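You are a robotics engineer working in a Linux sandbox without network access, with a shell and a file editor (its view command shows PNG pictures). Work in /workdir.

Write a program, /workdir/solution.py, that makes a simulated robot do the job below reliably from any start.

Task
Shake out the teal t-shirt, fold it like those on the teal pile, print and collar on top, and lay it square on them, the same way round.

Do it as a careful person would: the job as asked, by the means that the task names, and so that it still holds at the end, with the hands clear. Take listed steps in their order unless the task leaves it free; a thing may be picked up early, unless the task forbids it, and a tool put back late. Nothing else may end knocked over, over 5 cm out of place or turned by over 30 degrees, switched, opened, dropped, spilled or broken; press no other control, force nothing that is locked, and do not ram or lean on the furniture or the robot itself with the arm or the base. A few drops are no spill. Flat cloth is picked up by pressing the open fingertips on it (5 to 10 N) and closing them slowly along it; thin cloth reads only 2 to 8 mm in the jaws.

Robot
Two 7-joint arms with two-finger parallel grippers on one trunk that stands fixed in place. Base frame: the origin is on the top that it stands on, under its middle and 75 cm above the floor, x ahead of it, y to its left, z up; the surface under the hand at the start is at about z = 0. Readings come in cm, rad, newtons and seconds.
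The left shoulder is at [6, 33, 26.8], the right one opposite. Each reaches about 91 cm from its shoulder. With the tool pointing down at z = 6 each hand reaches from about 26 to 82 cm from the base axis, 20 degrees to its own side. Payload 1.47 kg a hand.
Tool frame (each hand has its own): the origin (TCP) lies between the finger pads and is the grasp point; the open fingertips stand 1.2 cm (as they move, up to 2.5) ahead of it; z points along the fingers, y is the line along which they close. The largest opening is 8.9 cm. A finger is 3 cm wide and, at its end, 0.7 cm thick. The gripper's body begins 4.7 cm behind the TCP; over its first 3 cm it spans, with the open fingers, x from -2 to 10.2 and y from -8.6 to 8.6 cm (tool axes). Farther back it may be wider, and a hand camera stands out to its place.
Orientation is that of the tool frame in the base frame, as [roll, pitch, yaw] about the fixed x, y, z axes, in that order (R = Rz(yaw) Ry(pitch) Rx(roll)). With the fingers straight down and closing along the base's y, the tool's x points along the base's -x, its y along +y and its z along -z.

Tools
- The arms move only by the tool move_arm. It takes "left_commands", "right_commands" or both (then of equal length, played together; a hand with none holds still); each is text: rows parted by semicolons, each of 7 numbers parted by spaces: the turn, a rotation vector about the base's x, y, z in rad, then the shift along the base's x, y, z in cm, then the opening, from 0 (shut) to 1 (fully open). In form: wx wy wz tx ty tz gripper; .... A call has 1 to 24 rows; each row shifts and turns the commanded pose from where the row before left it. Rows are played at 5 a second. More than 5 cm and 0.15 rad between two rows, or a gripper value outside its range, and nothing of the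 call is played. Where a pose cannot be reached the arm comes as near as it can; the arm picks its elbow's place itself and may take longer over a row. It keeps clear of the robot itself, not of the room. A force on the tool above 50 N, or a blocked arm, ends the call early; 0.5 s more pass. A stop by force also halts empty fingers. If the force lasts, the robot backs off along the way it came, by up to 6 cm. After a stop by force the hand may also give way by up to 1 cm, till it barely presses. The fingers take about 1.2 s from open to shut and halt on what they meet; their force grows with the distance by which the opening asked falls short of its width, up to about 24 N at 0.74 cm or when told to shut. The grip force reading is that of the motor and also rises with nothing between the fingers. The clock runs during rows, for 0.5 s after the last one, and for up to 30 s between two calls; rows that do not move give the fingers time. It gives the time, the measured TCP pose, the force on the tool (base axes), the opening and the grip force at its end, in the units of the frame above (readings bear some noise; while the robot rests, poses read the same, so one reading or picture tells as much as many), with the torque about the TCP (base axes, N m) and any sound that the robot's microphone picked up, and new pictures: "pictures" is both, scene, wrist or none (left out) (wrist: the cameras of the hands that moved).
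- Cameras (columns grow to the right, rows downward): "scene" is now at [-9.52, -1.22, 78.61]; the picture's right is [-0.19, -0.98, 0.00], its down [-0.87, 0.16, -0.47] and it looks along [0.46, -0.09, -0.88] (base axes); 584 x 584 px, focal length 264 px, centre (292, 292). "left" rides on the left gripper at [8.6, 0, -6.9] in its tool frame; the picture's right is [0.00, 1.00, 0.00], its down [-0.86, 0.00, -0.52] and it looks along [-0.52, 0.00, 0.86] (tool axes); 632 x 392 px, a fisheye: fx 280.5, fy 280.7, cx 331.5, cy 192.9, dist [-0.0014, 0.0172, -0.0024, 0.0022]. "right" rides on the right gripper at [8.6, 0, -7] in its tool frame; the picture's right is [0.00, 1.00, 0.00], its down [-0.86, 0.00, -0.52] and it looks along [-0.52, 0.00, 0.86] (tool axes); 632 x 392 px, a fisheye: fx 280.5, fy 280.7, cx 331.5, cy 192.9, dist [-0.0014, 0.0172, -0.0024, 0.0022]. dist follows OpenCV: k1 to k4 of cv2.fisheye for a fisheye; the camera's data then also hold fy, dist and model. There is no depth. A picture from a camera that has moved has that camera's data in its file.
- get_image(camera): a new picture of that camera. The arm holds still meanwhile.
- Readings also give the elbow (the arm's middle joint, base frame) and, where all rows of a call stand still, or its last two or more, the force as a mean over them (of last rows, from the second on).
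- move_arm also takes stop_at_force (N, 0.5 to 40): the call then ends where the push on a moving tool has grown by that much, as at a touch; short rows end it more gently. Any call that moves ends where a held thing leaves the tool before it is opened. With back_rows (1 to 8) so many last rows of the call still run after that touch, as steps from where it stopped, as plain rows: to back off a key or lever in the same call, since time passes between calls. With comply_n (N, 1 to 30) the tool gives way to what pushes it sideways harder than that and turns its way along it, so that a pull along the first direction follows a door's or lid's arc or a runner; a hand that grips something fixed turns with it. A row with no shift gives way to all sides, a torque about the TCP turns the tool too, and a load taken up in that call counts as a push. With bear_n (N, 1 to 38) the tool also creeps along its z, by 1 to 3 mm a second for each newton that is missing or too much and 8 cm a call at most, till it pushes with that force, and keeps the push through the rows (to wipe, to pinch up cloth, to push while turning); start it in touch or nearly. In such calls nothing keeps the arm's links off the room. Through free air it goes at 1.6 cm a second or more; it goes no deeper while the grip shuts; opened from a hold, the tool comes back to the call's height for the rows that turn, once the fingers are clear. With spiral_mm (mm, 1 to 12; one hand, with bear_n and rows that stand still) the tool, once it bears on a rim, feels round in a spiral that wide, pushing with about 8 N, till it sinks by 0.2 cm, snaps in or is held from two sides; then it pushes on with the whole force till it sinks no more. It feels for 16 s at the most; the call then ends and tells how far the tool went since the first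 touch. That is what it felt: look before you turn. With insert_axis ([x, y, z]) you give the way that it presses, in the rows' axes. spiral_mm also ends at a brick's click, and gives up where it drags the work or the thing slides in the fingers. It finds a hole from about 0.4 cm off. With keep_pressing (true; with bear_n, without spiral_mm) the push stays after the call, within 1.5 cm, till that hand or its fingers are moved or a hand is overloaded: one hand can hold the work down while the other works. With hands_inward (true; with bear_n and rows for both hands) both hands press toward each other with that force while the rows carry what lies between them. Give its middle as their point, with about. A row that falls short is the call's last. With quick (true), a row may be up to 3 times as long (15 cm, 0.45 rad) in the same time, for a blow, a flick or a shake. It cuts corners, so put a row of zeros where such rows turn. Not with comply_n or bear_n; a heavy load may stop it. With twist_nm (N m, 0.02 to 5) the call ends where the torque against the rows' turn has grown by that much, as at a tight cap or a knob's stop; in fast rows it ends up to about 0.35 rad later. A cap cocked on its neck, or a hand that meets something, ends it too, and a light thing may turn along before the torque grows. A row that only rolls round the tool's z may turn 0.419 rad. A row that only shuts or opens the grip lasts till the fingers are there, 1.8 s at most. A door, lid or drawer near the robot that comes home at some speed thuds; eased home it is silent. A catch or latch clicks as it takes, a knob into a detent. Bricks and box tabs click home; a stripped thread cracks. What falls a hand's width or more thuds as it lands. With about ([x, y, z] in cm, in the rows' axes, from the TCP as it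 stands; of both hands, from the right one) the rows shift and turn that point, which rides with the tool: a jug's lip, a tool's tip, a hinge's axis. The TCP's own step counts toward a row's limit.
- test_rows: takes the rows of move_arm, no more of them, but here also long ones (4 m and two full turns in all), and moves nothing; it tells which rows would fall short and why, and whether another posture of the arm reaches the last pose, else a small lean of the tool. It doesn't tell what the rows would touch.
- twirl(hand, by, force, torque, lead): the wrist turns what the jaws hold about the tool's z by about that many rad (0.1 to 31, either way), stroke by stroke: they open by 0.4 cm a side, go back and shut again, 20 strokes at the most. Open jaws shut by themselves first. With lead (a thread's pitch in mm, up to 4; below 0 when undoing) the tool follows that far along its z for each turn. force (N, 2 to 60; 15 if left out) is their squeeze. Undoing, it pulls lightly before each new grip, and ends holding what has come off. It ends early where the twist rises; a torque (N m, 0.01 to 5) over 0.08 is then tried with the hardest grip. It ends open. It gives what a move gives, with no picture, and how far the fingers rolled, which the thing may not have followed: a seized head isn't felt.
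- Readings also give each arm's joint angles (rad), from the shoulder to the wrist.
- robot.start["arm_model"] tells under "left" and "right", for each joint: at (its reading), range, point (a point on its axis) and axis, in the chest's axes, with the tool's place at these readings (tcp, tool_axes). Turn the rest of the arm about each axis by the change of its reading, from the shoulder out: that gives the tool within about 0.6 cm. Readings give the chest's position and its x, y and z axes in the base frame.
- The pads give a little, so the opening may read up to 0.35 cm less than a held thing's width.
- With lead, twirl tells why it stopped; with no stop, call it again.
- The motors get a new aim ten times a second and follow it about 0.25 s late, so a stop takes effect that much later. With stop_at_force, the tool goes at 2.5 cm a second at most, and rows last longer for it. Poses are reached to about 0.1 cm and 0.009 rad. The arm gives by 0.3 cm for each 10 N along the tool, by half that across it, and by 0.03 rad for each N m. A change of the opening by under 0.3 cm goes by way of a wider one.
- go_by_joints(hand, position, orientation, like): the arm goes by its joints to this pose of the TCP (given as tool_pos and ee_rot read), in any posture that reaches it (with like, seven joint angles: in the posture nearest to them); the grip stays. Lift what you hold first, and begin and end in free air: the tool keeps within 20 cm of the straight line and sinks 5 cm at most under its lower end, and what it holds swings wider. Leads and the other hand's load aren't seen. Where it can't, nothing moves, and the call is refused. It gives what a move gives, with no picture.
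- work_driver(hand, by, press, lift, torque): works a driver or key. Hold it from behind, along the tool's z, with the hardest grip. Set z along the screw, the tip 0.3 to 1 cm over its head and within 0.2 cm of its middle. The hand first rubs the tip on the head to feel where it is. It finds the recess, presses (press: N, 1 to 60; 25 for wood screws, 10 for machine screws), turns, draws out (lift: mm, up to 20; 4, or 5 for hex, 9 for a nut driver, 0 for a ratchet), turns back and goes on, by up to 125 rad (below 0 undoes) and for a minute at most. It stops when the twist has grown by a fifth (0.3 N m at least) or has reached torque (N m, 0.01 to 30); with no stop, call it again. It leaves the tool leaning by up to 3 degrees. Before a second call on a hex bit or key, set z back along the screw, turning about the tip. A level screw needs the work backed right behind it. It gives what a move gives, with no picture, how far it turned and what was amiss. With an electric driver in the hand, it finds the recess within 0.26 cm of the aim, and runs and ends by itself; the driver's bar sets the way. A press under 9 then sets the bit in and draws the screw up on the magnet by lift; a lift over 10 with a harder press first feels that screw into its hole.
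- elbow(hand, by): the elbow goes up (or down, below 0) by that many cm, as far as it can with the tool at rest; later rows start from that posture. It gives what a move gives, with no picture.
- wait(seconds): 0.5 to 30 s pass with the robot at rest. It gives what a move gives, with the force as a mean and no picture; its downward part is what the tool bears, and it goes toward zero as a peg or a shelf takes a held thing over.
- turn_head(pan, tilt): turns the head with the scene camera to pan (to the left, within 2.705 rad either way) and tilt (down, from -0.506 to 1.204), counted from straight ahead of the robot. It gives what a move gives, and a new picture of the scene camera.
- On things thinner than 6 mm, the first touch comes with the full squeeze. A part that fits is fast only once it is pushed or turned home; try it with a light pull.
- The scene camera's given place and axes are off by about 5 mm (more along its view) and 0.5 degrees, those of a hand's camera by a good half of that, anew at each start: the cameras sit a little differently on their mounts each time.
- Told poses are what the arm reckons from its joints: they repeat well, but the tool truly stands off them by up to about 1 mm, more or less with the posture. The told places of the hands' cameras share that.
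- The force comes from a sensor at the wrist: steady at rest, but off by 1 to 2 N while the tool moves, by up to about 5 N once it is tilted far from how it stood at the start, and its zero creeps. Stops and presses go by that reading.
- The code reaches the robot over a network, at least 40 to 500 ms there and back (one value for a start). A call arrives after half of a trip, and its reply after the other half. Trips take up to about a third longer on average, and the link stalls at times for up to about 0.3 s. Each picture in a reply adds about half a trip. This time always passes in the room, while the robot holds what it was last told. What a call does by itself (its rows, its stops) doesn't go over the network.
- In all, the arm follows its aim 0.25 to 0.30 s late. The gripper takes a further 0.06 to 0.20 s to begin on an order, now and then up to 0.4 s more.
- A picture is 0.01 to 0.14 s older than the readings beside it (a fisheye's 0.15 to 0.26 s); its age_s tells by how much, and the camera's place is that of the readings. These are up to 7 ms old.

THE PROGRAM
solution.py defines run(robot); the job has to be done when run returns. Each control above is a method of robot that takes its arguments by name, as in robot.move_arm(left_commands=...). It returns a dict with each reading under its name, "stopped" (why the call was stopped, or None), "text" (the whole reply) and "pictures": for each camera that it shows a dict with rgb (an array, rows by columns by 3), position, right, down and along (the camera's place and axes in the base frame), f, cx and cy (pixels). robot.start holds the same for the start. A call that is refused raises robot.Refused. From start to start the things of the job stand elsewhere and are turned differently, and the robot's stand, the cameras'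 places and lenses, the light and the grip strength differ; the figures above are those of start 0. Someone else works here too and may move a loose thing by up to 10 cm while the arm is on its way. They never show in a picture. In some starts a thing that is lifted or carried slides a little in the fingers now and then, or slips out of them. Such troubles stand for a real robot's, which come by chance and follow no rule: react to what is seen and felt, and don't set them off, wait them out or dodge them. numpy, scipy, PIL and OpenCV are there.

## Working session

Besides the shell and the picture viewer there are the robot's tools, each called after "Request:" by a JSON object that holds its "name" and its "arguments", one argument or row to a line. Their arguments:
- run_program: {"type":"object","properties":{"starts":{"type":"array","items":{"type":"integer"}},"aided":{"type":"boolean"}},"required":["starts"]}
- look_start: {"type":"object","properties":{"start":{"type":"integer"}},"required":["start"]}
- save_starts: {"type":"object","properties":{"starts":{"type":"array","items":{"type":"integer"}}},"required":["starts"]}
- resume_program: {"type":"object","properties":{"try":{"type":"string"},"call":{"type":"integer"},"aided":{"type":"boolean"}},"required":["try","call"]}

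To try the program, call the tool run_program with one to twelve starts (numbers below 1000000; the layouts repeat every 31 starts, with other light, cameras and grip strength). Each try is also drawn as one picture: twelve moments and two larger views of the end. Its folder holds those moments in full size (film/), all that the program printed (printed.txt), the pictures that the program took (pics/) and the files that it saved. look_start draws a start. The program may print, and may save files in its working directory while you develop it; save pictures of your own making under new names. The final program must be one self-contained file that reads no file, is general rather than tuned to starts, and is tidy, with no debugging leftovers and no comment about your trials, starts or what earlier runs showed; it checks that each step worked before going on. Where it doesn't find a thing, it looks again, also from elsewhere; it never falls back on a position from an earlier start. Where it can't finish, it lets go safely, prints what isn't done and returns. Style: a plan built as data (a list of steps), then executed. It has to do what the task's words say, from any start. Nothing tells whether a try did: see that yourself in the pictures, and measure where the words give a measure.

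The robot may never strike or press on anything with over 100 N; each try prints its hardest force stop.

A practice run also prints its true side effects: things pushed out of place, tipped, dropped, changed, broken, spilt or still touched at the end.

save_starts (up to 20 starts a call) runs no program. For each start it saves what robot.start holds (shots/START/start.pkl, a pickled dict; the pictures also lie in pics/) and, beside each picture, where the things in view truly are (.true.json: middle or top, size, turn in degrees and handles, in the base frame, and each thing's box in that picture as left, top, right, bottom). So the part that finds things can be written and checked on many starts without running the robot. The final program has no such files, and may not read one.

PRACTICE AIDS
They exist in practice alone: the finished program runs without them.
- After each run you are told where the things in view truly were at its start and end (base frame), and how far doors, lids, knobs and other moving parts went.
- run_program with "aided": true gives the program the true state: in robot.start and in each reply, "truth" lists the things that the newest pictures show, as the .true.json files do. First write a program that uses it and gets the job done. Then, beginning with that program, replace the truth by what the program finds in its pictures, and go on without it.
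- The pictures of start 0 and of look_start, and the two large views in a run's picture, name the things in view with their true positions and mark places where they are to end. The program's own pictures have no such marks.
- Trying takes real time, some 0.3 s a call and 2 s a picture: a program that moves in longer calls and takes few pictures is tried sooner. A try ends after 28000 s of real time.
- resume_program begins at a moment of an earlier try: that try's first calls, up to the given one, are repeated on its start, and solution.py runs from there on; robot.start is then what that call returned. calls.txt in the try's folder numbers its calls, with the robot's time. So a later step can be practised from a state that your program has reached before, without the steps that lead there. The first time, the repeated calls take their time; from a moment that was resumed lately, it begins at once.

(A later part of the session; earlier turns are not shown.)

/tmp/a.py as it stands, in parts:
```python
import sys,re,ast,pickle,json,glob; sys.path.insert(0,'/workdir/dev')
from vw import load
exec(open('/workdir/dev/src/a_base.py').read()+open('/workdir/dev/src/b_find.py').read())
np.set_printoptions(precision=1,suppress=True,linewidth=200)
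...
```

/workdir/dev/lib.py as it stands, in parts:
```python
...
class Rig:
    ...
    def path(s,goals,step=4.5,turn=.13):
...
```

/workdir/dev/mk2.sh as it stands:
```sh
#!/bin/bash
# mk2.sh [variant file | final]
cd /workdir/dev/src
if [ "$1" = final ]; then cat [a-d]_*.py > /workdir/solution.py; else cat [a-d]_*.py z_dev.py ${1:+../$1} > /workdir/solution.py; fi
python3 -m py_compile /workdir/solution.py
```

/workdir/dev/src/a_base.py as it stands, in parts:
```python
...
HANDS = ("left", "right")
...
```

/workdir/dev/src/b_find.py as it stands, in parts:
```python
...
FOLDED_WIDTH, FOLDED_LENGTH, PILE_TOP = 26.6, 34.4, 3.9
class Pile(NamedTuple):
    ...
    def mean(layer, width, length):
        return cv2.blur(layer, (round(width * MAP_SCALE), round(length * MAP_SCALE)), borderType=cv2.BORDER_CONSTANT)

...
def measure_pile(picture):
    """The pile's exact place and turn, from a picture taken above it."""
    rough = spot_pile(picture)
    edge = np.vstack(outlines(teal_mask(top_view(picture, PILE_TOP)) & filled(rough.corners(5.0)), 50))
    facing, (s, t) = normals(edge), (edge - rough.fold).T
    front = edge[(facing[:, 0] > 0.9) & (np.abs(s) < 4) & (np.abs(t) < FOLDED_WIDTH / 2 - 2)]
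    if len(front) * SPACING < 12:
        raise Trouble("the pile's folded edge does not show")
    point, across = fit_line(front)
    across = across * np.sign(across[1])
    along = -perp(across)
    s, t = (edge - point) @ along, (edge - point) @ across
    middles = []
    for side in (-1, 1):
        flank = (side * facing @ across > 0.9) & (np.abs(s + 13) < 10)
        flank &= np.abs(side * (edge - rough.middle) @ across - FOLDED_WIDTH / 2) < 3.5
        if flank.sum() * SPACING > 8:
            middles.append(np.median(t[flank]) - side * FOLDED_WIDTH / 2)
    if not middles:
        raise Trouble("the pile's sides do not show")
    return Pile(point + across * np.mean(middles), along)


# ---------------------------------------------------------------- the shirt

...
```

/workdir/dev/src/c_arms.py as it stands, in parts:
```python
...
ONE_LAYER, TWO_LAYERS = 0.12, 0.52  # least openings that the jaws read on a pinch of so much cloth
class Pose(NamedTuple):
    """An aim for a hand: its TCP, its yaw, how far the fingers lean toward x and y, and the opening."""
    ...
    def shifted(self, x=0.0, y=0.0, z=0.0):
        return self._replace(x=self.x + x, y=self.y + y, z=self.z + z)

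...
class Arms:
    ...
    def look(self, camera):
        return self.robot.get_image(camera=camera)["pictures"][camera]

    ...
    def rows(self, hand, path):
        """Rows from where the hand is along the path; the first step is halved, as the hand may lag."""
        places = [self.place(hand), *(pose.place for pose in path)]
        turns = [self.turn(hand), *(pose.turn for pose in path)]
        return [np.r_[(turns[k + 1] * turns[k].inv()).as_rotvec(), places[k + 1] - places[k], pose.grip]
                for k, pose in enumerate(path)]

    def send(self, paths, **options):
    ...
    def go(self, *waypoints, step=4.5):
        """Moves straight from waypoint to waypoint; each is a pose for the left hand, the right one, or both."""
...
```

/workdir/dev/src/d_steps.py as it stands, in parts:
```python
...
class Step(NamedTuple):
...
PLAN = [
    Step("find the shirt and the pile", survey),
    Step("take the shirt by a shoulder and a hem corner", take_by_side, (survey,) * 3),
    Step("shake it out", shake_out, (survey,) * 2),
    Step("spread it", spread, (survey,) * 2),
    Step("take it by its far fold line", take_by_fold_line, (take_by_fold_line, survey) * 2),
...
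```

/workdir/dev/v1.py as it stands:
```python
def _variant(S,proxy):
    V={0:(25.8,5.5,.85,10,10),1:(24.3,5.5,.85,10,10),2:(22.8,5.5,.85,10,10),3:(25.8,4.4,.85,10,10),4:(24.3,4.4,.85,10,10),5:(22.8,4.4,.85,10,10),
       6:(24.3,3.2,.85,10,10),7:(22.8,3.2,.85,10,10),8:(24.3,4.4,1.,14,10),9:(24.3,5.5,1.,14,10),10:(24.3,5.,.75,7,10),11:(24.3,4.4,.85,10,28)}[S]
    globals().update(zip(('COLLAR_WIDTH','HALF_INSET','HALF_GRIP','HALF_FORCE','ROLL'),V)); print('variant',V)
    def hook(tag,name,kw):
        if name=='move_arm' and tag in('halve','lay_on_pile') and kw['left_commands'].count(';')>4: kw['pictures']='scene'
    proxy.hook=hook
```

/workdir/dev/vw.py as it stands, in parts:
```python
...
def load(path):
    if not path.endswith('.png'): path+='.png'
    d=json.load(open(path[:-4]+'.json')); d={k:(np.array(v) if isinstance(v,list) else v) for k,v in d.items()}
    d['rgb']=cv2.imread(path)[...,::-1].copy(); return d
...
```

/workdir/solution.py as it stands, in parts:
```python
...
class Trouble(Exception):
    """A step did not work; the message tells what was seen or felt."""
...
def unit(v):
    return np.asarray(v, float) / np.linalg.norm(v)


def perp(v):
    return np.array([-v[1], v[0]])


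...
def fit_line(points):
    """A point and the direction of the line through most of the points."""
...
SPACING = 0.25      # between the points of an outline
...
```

```bash
cd /workdir/dev; python3 - <<'E'
s=open('src/b_find.py').read()
old=s[s.index("    point, across = fit_line(front)"):s.index("# ---------------------------------------------------------------- the shirt")]
new='''    point, across = fit_line(front)
    directions, middles = [-perp(across * np.sign(across[1]))], []
    for side in (-1, 1):
        flank = edge[(side * facing[:, 1] > 0.9) & (np.abs(s + 14) < 11) & (np.abs(side * t - FOLDED_WIDTH / 2) < 4)]
        if len(flank) * SPACING > 10:
            on_flank, along = fit_line(flank)
            directions.append(along * np.sign(along[0]))
            middles.append(on_flank - side * perp(directions[-1]) * FOLDED_WIDTH / 2)
    if not middles:
        raise Trouble("the pile's sides do not show")
    middle, along = np.mean(middles, 0), unit(np.sum(directions, 0))
    return Pile(middle + along * ((point - middle) @ along), along)


'''
open('src/b_find.py','w').write(s.replace(old,new))
s=open('src/c_arms.py').read()
s=s.replace('''        """Rows from where the hand is along the path; the first step is halved, as the hand may lag."""\n''','''        """The rows that lead from where the hand is along the path."""\n''')
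open('src/c_arms.py','w').write(s)
E
python3 /tmp/a.py | sed 's/.*pile//'
cat > fake2.py <<'E'
"""dry run with the pictures of run 011"""
import sys,glob; sys.path.insert(0,'/workdir/dev')
from fake import *; from vw import load
class F2(Fake):
    def __init__(s,n):
        super().__init__(n); s.P={c:[load(f) for f in sorted(glob.glob(f'/workdir/runs/011_start{n}/pics/*_{c}.png'))] for c in('left','right','scene')}
        s.k={'left':[1,2,3,4,5,6,-1],'right':[1,2,3,4,5,6,-1],'scene':[0]}
    def reply(s):
        r=super().reply()
        for h in s.q: r[h+'_width']=max(s.w[h],.7)
        return r
    def get_image(s,camera):
        k=s.k[camera]; r=s.reply(); r['pictures']={camera:s.P[camera][k.pop(0) if len(k)>1 else k[0]]}; return r
    def elbow(s,hand,by): return s.reply()
import runpy
runpy.run_path('/workdir/solution.py')['run'](F2(int(sys.argv[1])))
E
./mk2.sh v1.py; cd /tmp; python3 /workdir/dev/fake2.py 2; cat log.txt | sed 's/F\[0. 0. 0.\]//g'
```

```text
 [53.6 42.2] 1.2 strip 68.0 [26.4, 27.8, 27.0] TffTTf TffTTf
 [54.3 41.8] 1.4 strip 69.1 [28.0, 28.2, 27.3] TffTTf TffTTf
 [54.3 41.9] 0.7 strip 68.3 [27.2, 28.3, 28.1] TffTTf TffTTf
 [54.7 37.5] 2.2 strip 69.8 [27.3, 28.7, 28.3] TffTTf TffTTf
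 [54.2 32.1] 1.3 strip 69.0 [27.8, 28.5, 28.3] TffTTf TffTTf
 [55.1 41.4] 0.5 strip 68.6 [27.3, 28.5, 28.5] TffTTf TffTTf
 [54.6 41.8] 1.1 strip 68.9 [27.3, 27.3, 26.7] TffTTf TffTTf
 [54.1 37.2] 1.5 strip 68.8 [26.6, 28.2, 27.8] TffTTf TffTTf
 [54.1 32. ] 1.9 strip 68.1 [27.5, 28.0, 26.8]
 [54.5 32.3] 1.7 strip 69.2 [26.9, 28.3, 27.7] TffTTf TffTTf
 [54.4 41.9] 1.5 strip 68.1 [27.0, 27.9, 28.0] TffTTf TffTTf
 [54.4 32.3] 1.4 strip 68.1 [27.0, 27.3, 27.4] TffTTf TffTTf
   !! right short 0.0 q7 2.74 q4 1.41
   !! right short 0.0 q7 2.70 q4 1.46
layout 2
variant (22.8, 5.5, 0.85, 10, 10)
#1 survey look scene
#2 [3.0/0] take_by_side go_by_joints: l[35.  18.5 20. ] w8.87  e[ 4 34 56] q7 -1.2 r[ 41.3 -20.9  27.9] w8.87  e[  7 -47  53] q7 -2.4 
#3 [6.0/0] take_by_side go_by_joints: l[35.  18.5 20. ] w8.87  e[ 4 34 56] q7 -1.2 r[ 41.2 -23.7  24. ] w8.87  e[  1 -34  56] q7 1.8 
#4 take_by_side look right
#5 take_by_side look left
#6 [8.0/0] take_by_side : l[34.3 16.9  3.4] w3.99  e[10 31 56] q7 -1.0 r[ 47.7 -24.    3.4] w3.99  e[ 17 -31  54] q7 1.7 
#7 take_by_side look left
#8 take_by_side look right
#9 [9.6/0] take_by_side pinch: l[34.3 16.9  3.4] w0.70  e[10 31 56] q7 -1.0 r[ 47.7 -24.    3.4] w0.70  e[ 17 -31  54] q7 1.7 
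#10 [14.0/0] shake_out : l[68.  20.9 52. ] w0.70  e[12 31 56] q7 -1.2 r[ 68. -37.  52.] w0.70  e[ 11 -33  56] q7 1.5 
#11 [16.6/0] shake_out : l[68. 21. 40.] w0.70  e[12 32 56] q7 -1.1 r[ 68. -37.  40.] w0.70  e[ 10 -33  56] q7 1.4 
#12 [21.0/0] spread : l[21. 21.  5.] w0.70  e[10 31 56] q7 -1.4 r[ 25. -37.   5.] w0.70  e[ 12 -34  56] q7 1.5 
#13 [22.0/0] spread : l[21. 21.  5.] w3.99  e[10 31 56] q7 -1.4 r[ 25. -37.   5.] w3.99  e[ 12 -34  56] q7 1.5 
#14 [23.2/0] spread : l[24. 21. 11.] w3.99  e[ 7 32 57] q7 -1.3 r[ 28. -37.  11.] w3.99  e[  9 -33  56] q7 1.5 
#15 [25.4/0] take_by_fold_line : l[44.  17.9 30. ] w3.99  e[ 4 34 57] q7 -1.2 r[ 44. -34.  37.] w3.99  e[  2 -33  56] q7 1.5 
#16 take_by_fold_line look right
#17 take_by_fold_line look left
#18 [28.0/1] take_by_fold_line : l[55.6 20.7  3.4] w3.99  e[23 29 51] q7 -1.3 r[ 48.3 -38.1   3.4] w3.99  e[ 18 -34  54] q7 1.5 
#19 take_by_fold_line look left
#20 take_by_fold_line look right
#21 [29.6/1] take_by_fold_line pinch: l[55.6 20.7  3.4] w0.70  e[23 29 51] q7 -1.3 r[ 48.3 -38.1   3.4] w0.70  e[ 18 -34  54] q7 1.5 
#22 [32.8/1] fold_sides : l[49.5 21.6 54. ] w0.70  e[ 6 33 57] q7 -1.3 r[ 49.5 -39.7  54. ] w0.70  e[  4 -33  57] q7 1.4 
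#23 [36.0/1] fold_sides : l[28.3 21.6 30.5] w0.70  e[ 0 35 56] q7 -1.3 r[ 29.8 -39.7  27.5] w0.70  e[  0 -32  56] q7 1.4 
#24 [39.4/1] fold_sides : l[54.3 21.6  4.5] w0.70  e[31 28 43] q7 -1.4 r[ 52.8 -39.7   4.5] w0.70  e[ 30 -36  45] q7 1.5 
#25 [40.4/1] fold_sides : l[54.3 21.6  4.5] w2.66  e[31 28 43] q7 -1.4 r[ 52.8 -39.7   4.5] w2.66  e[ 30 -36  45] q7 1.5 
#26 [41.6/1] fold_sides : l[57.3 21.6  9. ] w2.66  e[32 29 41] q7 -1.4 r[ 55.8 -39.7   9. ] w2.66  e[ 30 -36  44] q7 1.5 
#27 [46.0/1] take_by_half_line : l[45.  42.8 38. ] w8.87  e[ 4 33 57] q7 -0.2 r[49. -9. 36.] w8.87  e[ 12 -30  56] q7 0.4 
#28 take_by_half_line look left
pile [54.29, 41.9] 0.75
#29 take_by_half_line look right
strip collar [ 41.9 -43.9] dir 89.8 L 68.3 8:-12.8/14.4 20:-12.8/14.9 35:-13.1/15.3 50:-13.0/15.0 63:-13.2/14.7
#30 [50.2/1] take_by_half_line : l[31.8 -8.4  3.8] w7.54  e[13 20 53] q7 1.3 r[50.  -8.5  3.8] w7.54  e[ 22 -25  50] q7 0.3 
#31 take_by_half_line look left
#32 take_by_half_line look right
#33 [51.8/1] take_by_half_line pinch: l[31.8 -8.4  3.8] w0.70  e[13 20 53] q7 1.3 r[50.  -8.5  3.8] w0.70  e[ 22 -25  50] q7 0.3 
#34 [55.0/1] halve : l[28.6 -7.2 42.1] w0.70  e[ 2 40 55] q7 0.9 r[47.3 -8.5 42.5] w0.70  e[ 17 -27  54] q7 0.4 
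#35 [58.2/1] lay_on_pile : l[28.5 26.7 43.5] w0.70  e[-2 32 55] q7 -1.0 r[38.3 11.5 43.9] w0.70  e[ 15 -23  54] q7 1.7 
#36 [61.2/1] lay_on_pile : l[20.7 50.8 41.8] w0.70  e[ 3 31 56] q7 -2.3 r[19.4 31.2 42. ] w0.70  e[  9 -22  54] q7 2.7 
#37 [66.0/2] lay_on_pile : l[51.2 51.2  9.2] w0.70  e[19 39 53] q7 -2.1 r[51.2 31.4  8.7] w0.70  e[ 23 -12  38] q7 1.8 
#38 [67.0/2] lay_on_pile : l[51.2 51.2  9.2] w2.66  e[19 39 53] q7 -2.1 r[51.2 31.4  8.7] w2.66  e[ 23 -12  38] q7 1.8 
#39 [68.2/2] lay_on_pile : l[52.2 52.2 16.2] w2.66  e[18 39 54] q7 -2.1 r[50.2 26.4 14.7] w2.66  e[ 21 -15  45] q7 1.7 
#40 [72.0/2] inspect : l[45.  41.7 40. ] w8.87  e[ 4 33 57] q7 -0.2 r[44.   6.7 26. ] w8.87  e[ 15 -24  54] q7 2.3 
#41 inspect look left
Could not see that it lies square: the shirt overhangs the pile by 2.7 cm.
#42 [73.0/2] back_off : l[45.  41.7 40. ] w8.87  e[ 4 33 57] q7 -0.2 r[44.   6.7 26. ] w8.87  e[ 15 -24  54] q7 2.3 
#43 [74.0/2] back_off : l[45.  41.7 40. ] w8.87  e[ 4 33 57] q7 -0.2 r[44.   6.7 26. ] w8.87  e[ 15 -24  54] q7 2.3 
Not done: see that it lies square.
```

```bash
cd /workdir/dev; cat >> v1.py <<'E'
    _p=Arms.pinch
    def pinch(self,force,least):
        _p(self,force,least); self.least_width=dict.fromkeys(HANDS,ONE_LAYER)
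    Arms.pinch=pinch
    def inspect(job):
        try: _ins(job)
        finally:
            a=job.arms; y=job.pile.middle[1]
            a.go({'right':Pose(38,y-27,15,90,0,25,1)}); a.look('right')
            if S in (3,4,9):
                a.go({'right':Pose(44,y-35,26,95,grip=1)})
                for dy in (-10,10):
                    p=Pose(job.pile.fold[0]-3,y+dy,8.5,180,grip=.6); a.go({'left':p.shifted(z=6)},{'left':p}); a.send({'left':[p]*4},bear_n=8); a.go({'left':p.shifted(z=6)})
                a.go({'left':Pose(45,y,40,180,grip=1)}); a.look('left')
    _ins=PLAN[-1].do; PLAN[-1]=Step('inspect',inspect)
E
./mk2.sh v1.py; cd /tmp; python3 /workdir/dev/fake2.py 9; tail -22 log.txt | sed 's/F\[0. 0. 0.\]//g'; for s in 0 1 3 4 5 6 7 10 11; do python3 /workdir/dev/fake2.py $s >/dev/null; grep -E "Could|Trace|Not done" log.txt | head -3; done
```

```text
   !! right short 0.0 q7 2.76 q4 1.41
   !! right short 0.0 q7 2.73 q4 1.46
#34 [54.8/2] halve : l[ 28.9 -10.8  42.1] w0.70  e[ 4 37 56] q7 1.0 r[ 47.6 -11.9  42.5] w0.70  e[ 16 -29  55] q7 0.3 
#35 [59.8/2] lay_on_pile : l[20.8 40.6 41.8] w0.70  e[-1 30 56] q7 -1.9 r[19.8 21.9 42.4] w0.70  e[  9 -22  54] q7 2.8 
#36 [64.6/2] lay_on_pile : l[51.3 41.5  9.2] w0.70  e[18 36 54] q7 -1.9 r[51.6 22.6  9.1] w0.70  e[ 23 -14  41] q7 2.2 
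#37 [65.6/2] lay_on_pile : l[51.3 41.5  9.2] w2.66  e[18 36 54] q7 -1.9 r[51.6 22.6  9.1] w2.66  e[ 23 -14  41] q7 2.2 
#38 [66.8/2] lay_on_pile : l[52.3 42.5 16.2] w2.66  e[16 36 55] q7 -1.9 r[50.6 17.6 15.1] w2.66  e[ 21 -18  47] q7 2.1 
#39 [70.6/2] inspect : l[45.  31.8 40. ] w8.87  e[ 3 33 56] q7 0.0 r[44.  -3.2 26. ] w8.87  e[ 11 -29  56] q7 2.1 
#40 inspect look left
#41 [72.2/2] inspect : l[45.  31.8 40. ] w8.87  e[ 3 33 56] q7 0.0 r[38.   4.8 15. ] w8.87  e[ 10 -29  56] q7 1.9 
#42 inspect look right
#43 [73.8/2] inspect : l[45.  31.8 40. ] w8.87  e[ 3 33 56] q7 0.0 r[44.  -3.2 26. ] w8.87  e[ 11 -29  56] q7 2.1 
#44 [76.4/3] inspect : l[51.5 21.8  8.5] w5.32  e[17 30 54] q7 0.2 r[44.  -3.2 26. ] w8.87  e[ 11 -29  56] q7 2.1 
#45 [78.0/3] inspect pinch: l[51.5 21.8  8.5] w5.32  e[17 30 54] q7 0.2 r[44.  -3.2 26. ] w8.87  e[ 11 -29  56] q7 2.1 
#46 [79.2/3] inspect : l[51.5 21.8 14.5] w5.32  e[14 31 55] q7 0.2 r[44.  -3.2 26. ] w8.87  e[ 11 -29  56] q7 2.1 
#47 [81.4/3] inspect : l[51.5 41.8  8.5] w5.32  e[17 35 55] q7 -0.2 r[44.  -3.2 26. ] w8.87  e[ 11 -29  56] q7 2.1 
#48 [83.0/3] inspect pinch: l[51.5 41.8  8.5] w5.32  e[17 35 55] q7 -0.2 r[44.  -3.2 26. ] w8.87  e[ 11 -29  56] q7 2.1 
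#49 [84.2/3] inspect : l[51.5 41.8 14.5] w5.32  e[14 34 56] q7 -0.2 r[44.  -3.2 26. ] w8.87  e[ 11 -29  56] q7 2.1 
#50 [86.4/3] inspect : l[45.  31.8 40. ] w8.87  e[ 3 33 56] q7 0.0 r[44.  -3.2 26. ] w8.87  e[ 11 -29  56] q7 2.1 
#51 inspect look left
Could not inspect: the print does not show on the pile.
#52 [87.4/3] back_off : l[45.  31.8 40. ] w8.87  e[ 3 33 56] q7 0.0 r[44.  -3.2 26. ] w8.87  e[ 11 -29  56] q7 2.1 
#53 [88.4/3] back_off : l[45.  31.8 40. ] w8.87  e[ 3 33 56] q7 0.0 r[44.  -3.2 26. ] w8.87  e[ 11 -29  56] q7 2.1 
Not done: inspect.
Could not inspect: the shirt overhangs the pile by 2.8 cm.
Not done: inspect.
Could not inspect: the shirt overhangs the pile by 3.0 cm.
Not done: inspect.
Could not inspect: the shirt overhangs the pile by 3.3 cm.
Not done: inspect.
Could not inspect: the shirt overhangs the pile by 4.3 cm.
Not done: inspect.
Could not inspect: the shirt overhangs the pile by 5.4 cm.
Not done: inspect.
Could not inspect: the shirt overhangs the pile by 4.7 cm.
Not done: inspect.
Could not inspect: the shirt overhangs the pile by 4.6 cm.
Not done: inspect.
Could not inspect: the shirt overhangs the pile by 3.7 cm.
Not done: inspect.
```

```bash
cd /workdir; ls runs | tail -5; wc -l solution.py; cat dev/v1.py; cat dev/mk2.sh
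```

```text
011_start7
011_start8
011_start9
012_start0
012_start9
816 solution.py
def _variant(S,proxy):
    V={0:(25.8,5.5,.85,10,10),1:(24.3,5.5,.85,10,10),2:(22.8,5.5,.85,10,10),3:(25.8,4.4,.85,10,10),4:(24.3,4.4,.85,10,10),5:(22.8,4.4,.85,10,10),
       6:(24.3,3.2,.85,10,10),7:(22.8,3.2,.85,10,10),8:(24.3,4.4,1.,14,10),9:(24.3,5.5,1.,14,10),10:(24.3,5.,.75,7,10),11:(24.3,4.4,.85,10,28)}[S]
    globals().update(zip(('COLLAR_WIDTH','HALF_INSET','HALF_GRIP','HALF_FORCE','ROLL'),V)); print('variant',V)
    def hook(tag,name,kw):
        if name=='move_arm' and tag in('halve','lay_on_pile') and kw['left_commands'].count(';')>4: kw['pictures']='scene'
    proxy.hook=hook
    _p=Arms.pinch
    def pinch(self,force,least):
        _p(self,force,least); self.least_width=dict.fromkeys(HANDS,ONE_LAYER)
    Arms.pinch=pinch
    def inspect(job):
        try: _ins(job)
        finally:
            a=job.arms; y=job.pile.middle[1]
            a.go({'right':Pose(38,y-27,15,90,0,25,1)}); a.look('right')
            if S in (3,4,9):
                a.go({'right':Pose(44,y-35,26,95,grip=1)})
                for dy in (-10,10):
                    p=Pose(job.pile.fold[0]-3,y+dy,8.5,180,grip=.6); a.go({'left':p.shifted(z=6)},{'left':p}); a.send({'left':[p]*4},bear_n=8); a.go({'left':p.shifted(z=6)})
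                a.go({'left':Pose(45,y,40,180,grip=1)}); a.look('left')
    _ins=PLAN[-1].do; PLAN[-1]=Step('inspect',inspect)
#!/bin/bash
# mk2.sh [variant file | final]
cd /workdir/dev/src
if [ "$1" = final ]; then cat [a-d]_*.py > /workdir/solution.py; else cat [a-d]_*.py z_dev.py ${1:+../$1} > /workdir/solution.py; fi
python3 -m py_compile /workdir/solution.py
```

```bash
cd /workdir; cat dev/src/c_arms.py; cat dev/src/d_steps.py
```

```text
# ---------------------------------------------------------------- the arms

FINGERS_DOWN = Rotation.from_matrix([[-1, 0, 0], [0, 1, 0], [0, 0, -1]])
FINGERTIP = 2.5                     # how far the shut fingertips stand ahead of the TCP
ONE_LAYER, TWO_LAYERS = 0.12, 0.52  # least openings that the jaws read on a pinch of so much cloth


class Pose(NamedTuple):
    """An aim for a hand: its TCP, its yaw, how far the fingers lean toward x and y, and the opening."""
    x: float
    y: float
    z: float
    yaw: float = 90.0
    lean_x: float = 0.0
    lean_y: float = 0.0
    grip: float = 0.0

    @property
    def place(self):
        return np.array(self[:3])

    @property
    def turn(self):
        lean = Rotation.from_rotvec(np.radians([self.lean_y, -self.lean_x, 0]))
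        return lean * Rotation.from_euler("z", self.yaw, degrees=True) * FINGERS_DOWN

    def but(self, **changes):
        return self._replace(**changes)

    def shifted(self, x=0.0, y=0.0, z=0.0):
        return self._replace(x=self.x + x, y=self.y + y, z=self.z + z)

    def by_fingertips(self):
        """The aim that puts the fingertips where this one puts the TCP."""
        return self.shifted(*self.turn.apply([0, 0, -FINGERTIP]))


class Arms:
    def __init__(self, robot):
        self.robot, self.reading, self.aim = robot, robot.start, {}
        self.least_width = {}   # for each hand that holds cloth
        for hand in HANDS:
            self.aim[hand] = Pose(*self.place(hand), grip=1.0)

    def place(self, hand):
        return np.array(self.reading[hand + "_tool_pos"], float)

    def turn(self, hand):
        return Rotation.from_euler("xyz", self.reading[hand + "_ee_rot"])

    def look(self, camera):
        return self.robot.get_image(camera=camera)["pictures"][camera]

    def holds(self, hand):
        return hand in self.least_width and self.reading[hand + "_width"] >= ONE_LAYER

    def check_hold(self):
        for hand, least in self.least_width.items():
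            if self.reading[hand + "_width"] < least:
                raise Trouble(f"the {hand} hand " + ("holds too little cloth" if self.holds(hand) else "is empty"))

    def rows(self, hand, path):
        """The rows that lead from where the hand is along the path."""
        places = [self.place(hand), *(pose.place for pose in path)]
        turns = [self.turn(hand), *(pose.turn for pose in path)]
        return [np.r_[(turns[k + 1] * turns[k].inv()).as_rotvec(), places[k + 1] - places[k], pose.grip]
                for k, pose in enumerate(path)]

    def send(self, paths, **options):
        rows = {hand: self.rows(hand, path) for hand, path in paths.items()}
        limit = 3 if options.get("quick") else 1
        parts = math.ceil(max(max(np.linalg.norm(r[0][:3]) / 0.147, np.linalg.norm(r[0][3:6]) / 4.9) / limit
                              for r in rows.values()) + 1e-9)
        for hand, (first, *rest) in rows.items():
            steps = [np.r_[first[:6] / parts, first[6]]] * parts + rest
            options[hand + "_commands"] = "; ".join(" ".join(f"{v:.4f}" for v in row) for row in steps)
        self.reading = self.robot.move_arm(**options)
        for hand, path in paths.items():
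            self.aim[hand] = min(path, key=lambda pose: distance(pose.place, self.place(hand))) \
                if self.reading["stopped"] else path[-1]

    def play(self, paths, **options):
        """Follows equally long paths, and goes on once after a stop that left no load on the hands."""
        resumed = False
        while count := len(next(iter(paths.values()))):
            size = math.ceil(count / math.ceil(count / 22))
            self.send({hand: path[:size] for hand, path in paths.items()}, **options)
            self.check_hold()
            if stop := self.reading["stopped"]:
                if resumed or "blocked" in stop or any(np.linalg.norm(self.reading[h + "_force"]) > 12 for h in paths):
                    raise Trouble(stop)
                resumed, size = True, min(path.index(self.aim[hand]) for hand, path in paths.items())
            else:
                for hand in paths:
                    if distance(self.place(hand), self.aim[hand].place) > 3:
                        raise Trouble(f"the {hand} hand fell short of its aim")
            paths = {hand: path[size:] for hand, path in paths.items()}

    def go(self, *waypoints, step=4.5):
        """Moves straight from waypoint to waypoint; each is a pose for the left hand, the right one, or both."""
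        hands = [hand for hand in HANDS if any(hand in waypoint for waypoint in waypoints)]
        now, paths = {hand: np.array(self.aim[hand]) for hand in hands}, {hand: [] for hand in hands}
        for waypoint in waypoints:
            goal = {hand: np.array(waypoint.get(hand, now[hand])) for hand in hands}
            count = max(1, *(math.ceil(max(distance(goal[h][:3], now[h][:3]) / step,
                                           distance(goal[h][3:6], now[h][3:6]) / 7.2)) for h in hands))
            for hand in hands:
                paths[hand] += [Pose(*row) for row in np.linspace(now[hand], goal[hand], count + 1)[1:]]
            now = goal
        self.play(paths)

    def swing(self, poses):
        """Goes by the joints, elbow up and with the wrist wound so that the later turns stay in its range."""
        waiting = list(poses)
        for _ in range(2 * len(poses)):
            hand = waiting.pop(0)
            pose, side = poses[hand], 1 if hand == "right" else -1
            bearing = heading(pose.place[:2] - SHOULDERS[hand])
            like = [side * math.radians(bearing), -0.3, 0, 2.1, 0, 1.3, side * math.radians(bearing - pose.yaw + 180)]
            try:
                self.reading = self.robot.go_by_joints(hand=hand, position=pose.place.tolist(), like=like,
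                                                       orientation=pose.turn.as_euler("xyz").tolist())
                self.aim[hand] = pose.but(grip=self.aim[hand].grip)
            except self.robot.Refused:
                waiting.append(hand)
            if not waiting:
                return
        raise Trouble(f"the {waiting[0]} hand cannot get above the shirt")

    def keep_elbows_up(self):
        """Raises an elbow that has sagged backward or outward, where the room is."""
        for hand in HANDS:
            x, y, z = self.reading[hand + "_elbow"]
            if z < 55 and (x < -3 or abs(y) > 50):
                try:
                    self.reading = self.robot.elbow(hand=hand, by=min(56.5 - z, 12))
                except self.robot.Refused:
                    pass

    def pinch(self, force, least_width):
        """Presses both hands' open fingertips on the cloth and shuts them along it."""
        self.send({hand: [aim] * 3 + [aim.but(grip=0.0)] for hand, aim in self.aim.items()}, bear_n=force)
        for hand in HANDS:
            self.aim[hand] = Pose(*self.place(hand), *self.aim[hand][3:6])
        self.least_width = dict.fromkeys(HANDS, least_width)
        self.check_hold()

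    def let_go(self, grip=0.35):
        self.least_width = {}
        self.go({hand: aim.but(grip=max(grip, aim.grip)) for hand, aim in self.aim.items()})


# ---------------------------------------------------------------- the steps

BESIDE_PILE = 50.8          # from the pile's middle to that of the spread shirt
SIDE_SPAN = 58              # between the hands when they hold a shoulder and a hem corner
FARTHEST_PINCH = 57.3       # x up to which both fingertips are on the table
STRIP_X = 40.5              # where the strip's centre line is laid
HEM_WIDTH, COLLAR_WIDTH = 25.8, 24.4    # of the strip; its ends widen while it hangs
HALF_LINE, HALF_INSET = 35.4, 5.0       # where the strip is pinched: below the collar, and inside its edges
HALF_GRIP, HALF_FORCE = 0.85, 10
APART, ROLL = 10, 10        # lean that keeps the wrists apart when the hands are close


def both(left, right):
    return {"left": left, "right": right}


class Job:
    def __init__(self, robot):
        self.robot, self.arms = robot, Arms(robot)
        self.pile = self.outline = self.span = self.pinches = None

    @property
    def lane(self):
        """The y about which the shirt is spread and folded."""
        return self.pile.middle[1] - BESIDE_PILE

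    def search(self, hand, finder):
        """What the finder finds in the hand's picture; failing that, in pictures from nearby."""
        home = self.arms.aim[hand]
        for shift in ((0, 0, 0), (3, 0, 8), (4, -8, 4), (4, 8, 4)):
            if any(shift):
                self.arms.go({hand: home.shifted(*shift)})
            try:
                return finder(self.arms.look(hand))
            except Trouble as trouble:
                missed = trouble
        self.arms.go({hand: home})
        raise missed

    def shirt_in(self, picture):
        return shirt_outline(picture, self.pile)

    def take(self, poses, outlines_seen, force, least_width, via=()):
        """Lowers the open fingers on the cloth, makes sure that it still lies as seen, and pinches it."""
        self.arms.go(*via, {hand: pose.shifted(z=7) for hand, pose in poses.items()}, poses)
        for hand, pose in poses.items():
            if not still_there(self.arms.look(hand), outlines_seen[hand], pose.place[:2]):
                raise Trouble("the shirt no longer lies where it was seen")
        self.span = distance(poses["left"][:2], poses["right"][:2])
        self.arms.pinch(force, least_width)

    def abreast(self, x, z, span, lean=0.0):
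        """Both hands at one x and z, to the sides of the lane."""
        return both(*(Pose(x, self.lane + side * span / 2, z, lean_x=lean) for side in (1, -1)))


def survey(job):
    for turn in (None, (0.0, 1.05), (0.4, 0.95), (-0.4, 0.95)):
        if turn:
            job.robot.turn_head(pan=turn[0], tilt=turn[1])
        try:
            picture = job.arms.look("scene")
            job.pile = spot_pile(picture)
            job.outline = job.shirt_in(picture)
            return
        except Trouble as trouble:
            missed = trouble
    raise missed


def take_by_side(job):
    """The right hand pinches the far shoulder, the left one the far corner of the hem."""
    left_end, right_end = job.outline[np.argmax(job.outline[:, 1])], job.outline[np.argmin(job.outline[:, 1])]
    job.arms.swing(both(Pose(np.clip(left_end[0], 32, 50), left_end[1] - 3, 20, lean_x=-15),
                        Pose(np.clip(right_end[0] + 4, 39, 50), min(right_end[1] + 3, left_end[1] - 35), 24)))
    neck = job.search("right", lambda picture: find_neck(job.shirt_in(picture)))

    def hem_corner(picture):
        outline = job.shirt_in(picture)
        corners = [corner for corner in square_corners(outline) if distance(corner[0], neck.middle) > 40]
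        if not corners:
            raise Trouble("no corner of the hem shows")
        return outline, *max(corners, key=lambda corner: corner[0].sum())

    outline, corner, inward = job.search("left", hem_corner)
    shoulder, seam = neck.shoulder(1, along=12, inside=2.2)
    poses = both(Pose(*(corner + 3.5 * inward), 3.4, nearest_angle(heading(inward), 90), grip=0.45),
                 Pose(*shoulder, 3.4, nearest_angle(heading(perp(seam)), 90), grip=0.45))
    job.take({hand: pose.but(x=min(pose.x, FARTHEST_PINCH)) for hand, pose in poses.items()},
             both(outline, neck.outline), 7, ONE_LAYER)


def shake_out(job):
    """Lifts the shirt taut, carries it beyond the table's edge and shakes it there."""
    high, low = job.abreast(68, 52, SIDE_SPAN, 45), job.abreast(68, 40, SIDE_SPAN, 45)
    job.arms.go(job.abreast(40, 30, max(46, min(job.span, SIDE_SPAN))), job.abreast(46, 53, SIDE_SPAN - 5, 20), high)
    beats = [low, low, high, high] * 2 + [low]
    job.arms.play({hand: [beat[hand] for beat in beats] for hand in HANDS}, quick=True)


def spread(job):
    """Draws the shirt over the table's edge toward the robot, so that it lies flat."""
    def at(x, z, lean, hem_ahead=0):
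        poses = job.abreast(x, z, SIDE_SPAN, lean)
        return both(poses["left"].shifted(x=-hem_ahead), poses["right"])

    job.arms.go(at(66, 14, 10), at(48, 7, -15), at(30, 6, -35, 3), at(25, 5, -38, 4))
    job.arms.let_go(0.45)
    job.arms.go({hand: aim.shifted(x=3, z=6) for hand, aim in job.arms.aim.items()})


def take_by_fold_line(job):
    """Pinches the shoulder and the hem where the far side is to be folded under."""
    job.arms.go(both(Pose(44, job.lane + 26, 30, grip=0.45), Pose(44, job.lane - 26, 37, grip=0.45)))

    def collar_and_print(picture):
        outline = job.shirt_in(picture)
        neck, printed = find_neck(outline), print_points(top_view(picture, CLOTH_Z), outline)
        if not len(printed):
            raise Trouble("the print is not on top")
        return neck, printed

    def hem(picture):
        outline = job.shirt_in(picture)
        edge = outline[(normals(outline)[:, 1] > 0.9) & (outline[:, 1] > neck.middle[1] + SHIRT_LENGTH - 10)]
        if len(edge) * SPACING < 20:
            raise Trouble("the hem does not lie straight")
        point, across = fit_line(edge)
        return outline, point, across * np.sign(across[0])

    neck, printed = job.search("right", collar_and_print)
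    outline, point, across = job.search("left", hem)
    shoulder, _ = neck.shoulder(1, along=COLLAR_WIDTH / 2 - 5.8, inside=3)
    print_end = np.percentile((printed - point) @ across, 99.7)
    on_hem = point + across * (print_end + HEM_WIDTH / 2 - 8.6) - perp(across) * 2.7
    poses = both(*(Pose(min(x, FARTHEST_PINCH), y, 3.4, grip=0.45) for x, y in (on_hem, shoulder)))
    job.take(poses, both(outline, neck.outline), 7, ONE_LAYER)


def fold_sides(job):
    """The far side drops behind the lifted fold line; the near one is laid down first and then covered."""
    span, widths = job.span + 2, both(HEM_WIDTH, COLLAR_WIDTH)

    def at(x, z, lean, slack=0):
        return {hand: pose.shifted(y=-1) for hand, pose in job.abreast(x, z, span - slack, lean).items()}

    job.arms.go(at(50, 20, 0, slack=2), at(49.5, 54, 20))
    job.arms.go(at(49.5, 52, 15), {hand: pose.shifted(x=-widths[hand] / 2, z=widths[hand])
                                   for hand, pose in at(STRIP_X + 0.7, 4.7, -28).items()}, step=3)
    job.arms.go({hand: pose.shifted(x=widths[hand] / 2) for hand, pose in at(STRIP_X + 0.9, 4.5, -35).items()}, step=3)
    job.arms.let_go(0.3)
    job.arms.go({hand: aim.shifted(x=3, z=4.5) for hand, aim in job.arms.aim.items()})


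def take_by_half_line(job):
    """Pinches both layers of the strip at two points across its middle."""
    def neat_strip(picture):
        strip = find_strip(job.shirt_in(picture))
        widths = [distance(*strip.edges(station)) for station in range(8, 62, 6)]
        if abs(strip.length - SHIRT_LENGTH) > 5 or np.abs(np.subtract(widths, FOLDED_WIDTH)).max() > 5:
            raise Trouble("the sides are not folded under evenly")
        if not len(print_points(top_view(picture, CLOTH_Z), strip.outline)):
            raise Trouble("the print is not on top")
        return strip

    pile_y = job.pile.middle[1]
    job.arms.go(both(Pose(50, pile_y - 12, 25, 110, grip=1), Pose(52, job.lane - 21, 25, 130, grip=1)),
                both(Pose(45, pile_y, 38, 180, grip=1), Pose(49, job.lane - 1, 36, 185, grip=1)))
    job.pile = job.search("left", measure_pile)
    strip = job.search("right", neat_strip)
    far, near = strip.edges(HALF_LINE)
    job.pinches = (far + near) / 2, nearest_angle(heading(far - near), 0) + 180, distance(far, near) - 2 * HALF_INSET
    poses = across_strip(*job.pinches, z=1.3, grip=HALF_GRIP)
    clear_of_pile = {"left": Pose(36, job.lane + 19, 25, 180, APART, grip=HALF_GRIP)}
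    job.take(poses, both(strip.outline, strip.outline), HALF_FORCE, TWO_LAYERS, via=[clear_of_pile])


def across_strip(middle, yaw, span, z, left_back=0.0, left_in=APART, right_in=APART, grip=0.0):
    """Fingertips to both sides of the middle, leaning toward each other; the left ones also toward the collar."""
    out = way(yaw)
    left = Pose(*(middle + out * span / 2), z, yaw, *(perp(out) * left_back - out * left_in), grip)
    right = Pose(*(middle - out * span / 2), z, yaw + 5, *(out * right_in), grip)
    return both(left.by_fingertips(), right.by_fingertips())


def halve(job):
    """Lifts the strip until both halves hang side by side."""
    middle, yaw, span = job.pinches
    job.arms.go(across_strip(middle, yaw, span + 0.5, 14, 18),
                across_strip(np.array([middle[0] - 3, max(middle[1], -12)]), yaw, span + 0.5, 40, 30, ROLL, ROLL), step=3.5)
    job.arms.keep_elbows_up()


def lay_on_pile(job):
    """Turns the shirt in the air, sets its ends on the pile's collar edge and lays it down toward the fold."""
    middle, yaw, span = job.pinches
    pile, span = job.pile, span + 0.5
    pile_yaw = heading(pile.along) + 90
    stretch = float(np.clip(2.4 * (pile.fold[1] - span / 2 - 17), ROLL, 42))    # lean that the right arm's reach needs

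    def over_pile(before_fold, height, left_back, spare):
        return across_strip(pile.fold - pile.along * before_fold, pile_yaw, span, PILE_TOP + height, left_back,
                            ROLL, max(ROLL, stretch - spare))

    halfway = np.array([35, (middle[1] + pile.fold[1]) / 2 - 3])
    job.arms.go(across_strip(halfway, (yaw + pile_yaw) / 2, span, 41.5, 36, ROLL, ROLL),
                over_pile(31, 37.5, 38, 7), over_pile(35, 36, 38, 7), step=3)
    job.arms.keep_elbows_up()
    job.arms.go(over_pile(19.5, 19.5, 30, 12), over_pile(3.2, 2.8, 5, 0), step=2.5)
    job.arms.least_width = {}
    job.arms.let_go(0.3)
    left, right = job.arms.aim.values()
    job.arms.go(both(left.shifted(x=1, y=1, z=7), right.shifted(x=-1, y=-5, z=6)))


def inspect(job):
    """Looks at the pile from above and compares the shirt's edges with the pile's."""
    pile = job.pile
    job.arms.go(both(Pose(47, pile.middle[1] + 3, 30, 120, grip=1), Pose(44, pile.middle[1] - 35, 26, 95, grip=1)),
                {"left": Pose(45, pile.middle[1], 40, 180, grip=1)})
    view = top_view(job.arms.look("left"), PILE_TOP + 1)
    found = outlines(teal_mask(view) & filled(pile.corners(15)))
    if not found or not len(print_points(view, found[0])):
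        raise Trouble("the print does not show on the pile")
    s, t = (found[0] - pile.middle) @ pile.along, (found[0] - pile.middle) @ perp(pile.along)
    over = max(np.abs(s).max() - FOLDED_LENGTH / 2 - 1.4, np.abs(t).max() - FOLDED_WIDTH / 2 - 1)
    if over > 2.5:
        raise Trouble(f"the shirt overhangs the pile by {over:.1f} cm")


def back_off(job):
    """Lays down whatever the hands hold, on the table, and raises them."""
    arms = job.arms
    held = [hand for hand in HANDS if arms.holds(hand)]
    arms.least_width = {}
    if held and min(arms.place(hand)[2] for hand in held) > 8:
        span = min(distance(*(arms.place(hand)[:2] for hand in HANDS)), SIDE_SPAN)
        arms.go(job.abreast(50, 35, span), job.abreast(36, 7, span, -20))
    arms.let_go(0.45)
    arms.go({hand: aim.shifted(z=max(0, 14 - aim.z)) for hand, aim in arms.aim.items()})


# ---------------------------------------------------------------- the plan

class Step(NamedTuple):
    what: str
    do: Callable
    again_from: tuple = ()      # the steps to go back to after the first, the second, ... failure


PLAN = [
    Step("find the shirt and the pile", survey),
    Step("take the shirt by a shoulder and a hem corner", take_by_side, (survey,) * 3),
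    Step("shake it out", shake_out, (survey,) * 2),
    Step("spread it", spread, (survey,) * 2),
    Step("take it by its far fold line", take_by_fold_line, (take_by_fold_line, survey) * 2),
    Step("fold its sides under", fold_sides, (survey,) * 2),
    Step("take it across its middle", take_by_half_line, (take_by_half_line,) * 2),
    Step("fold it in half", halve),
    Step("lay it on the pile", lay_on_pile),
    Step("see that it lies square", inspect),
]


def run(robot):
    job, index = Job(robot), 0
    ways_back = {step.do: list(step.again_from) for step in PLAN}
    while index < len(PLAN):
        step = PLAN[index]
        try:
            step.do(job)
            index += 1
        except (Trouble, robot.Refused) as trouble:
            print(f"Could not {step.what}: {trouble}.")
            try:
                back_off(job)
            except (Trouble, robot.Refused):
                ways_back[step.do].clear()
            if not ways_back[step.do]:
                print("Not done: " + "; ".join(later.what for later in PLAN[index:]) + ".")
                return
            index = [earlier.do for earlier in PLAN].index(ways_back[step.do].pop(0))
    print("The shirt lies folded on the pile.")
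```

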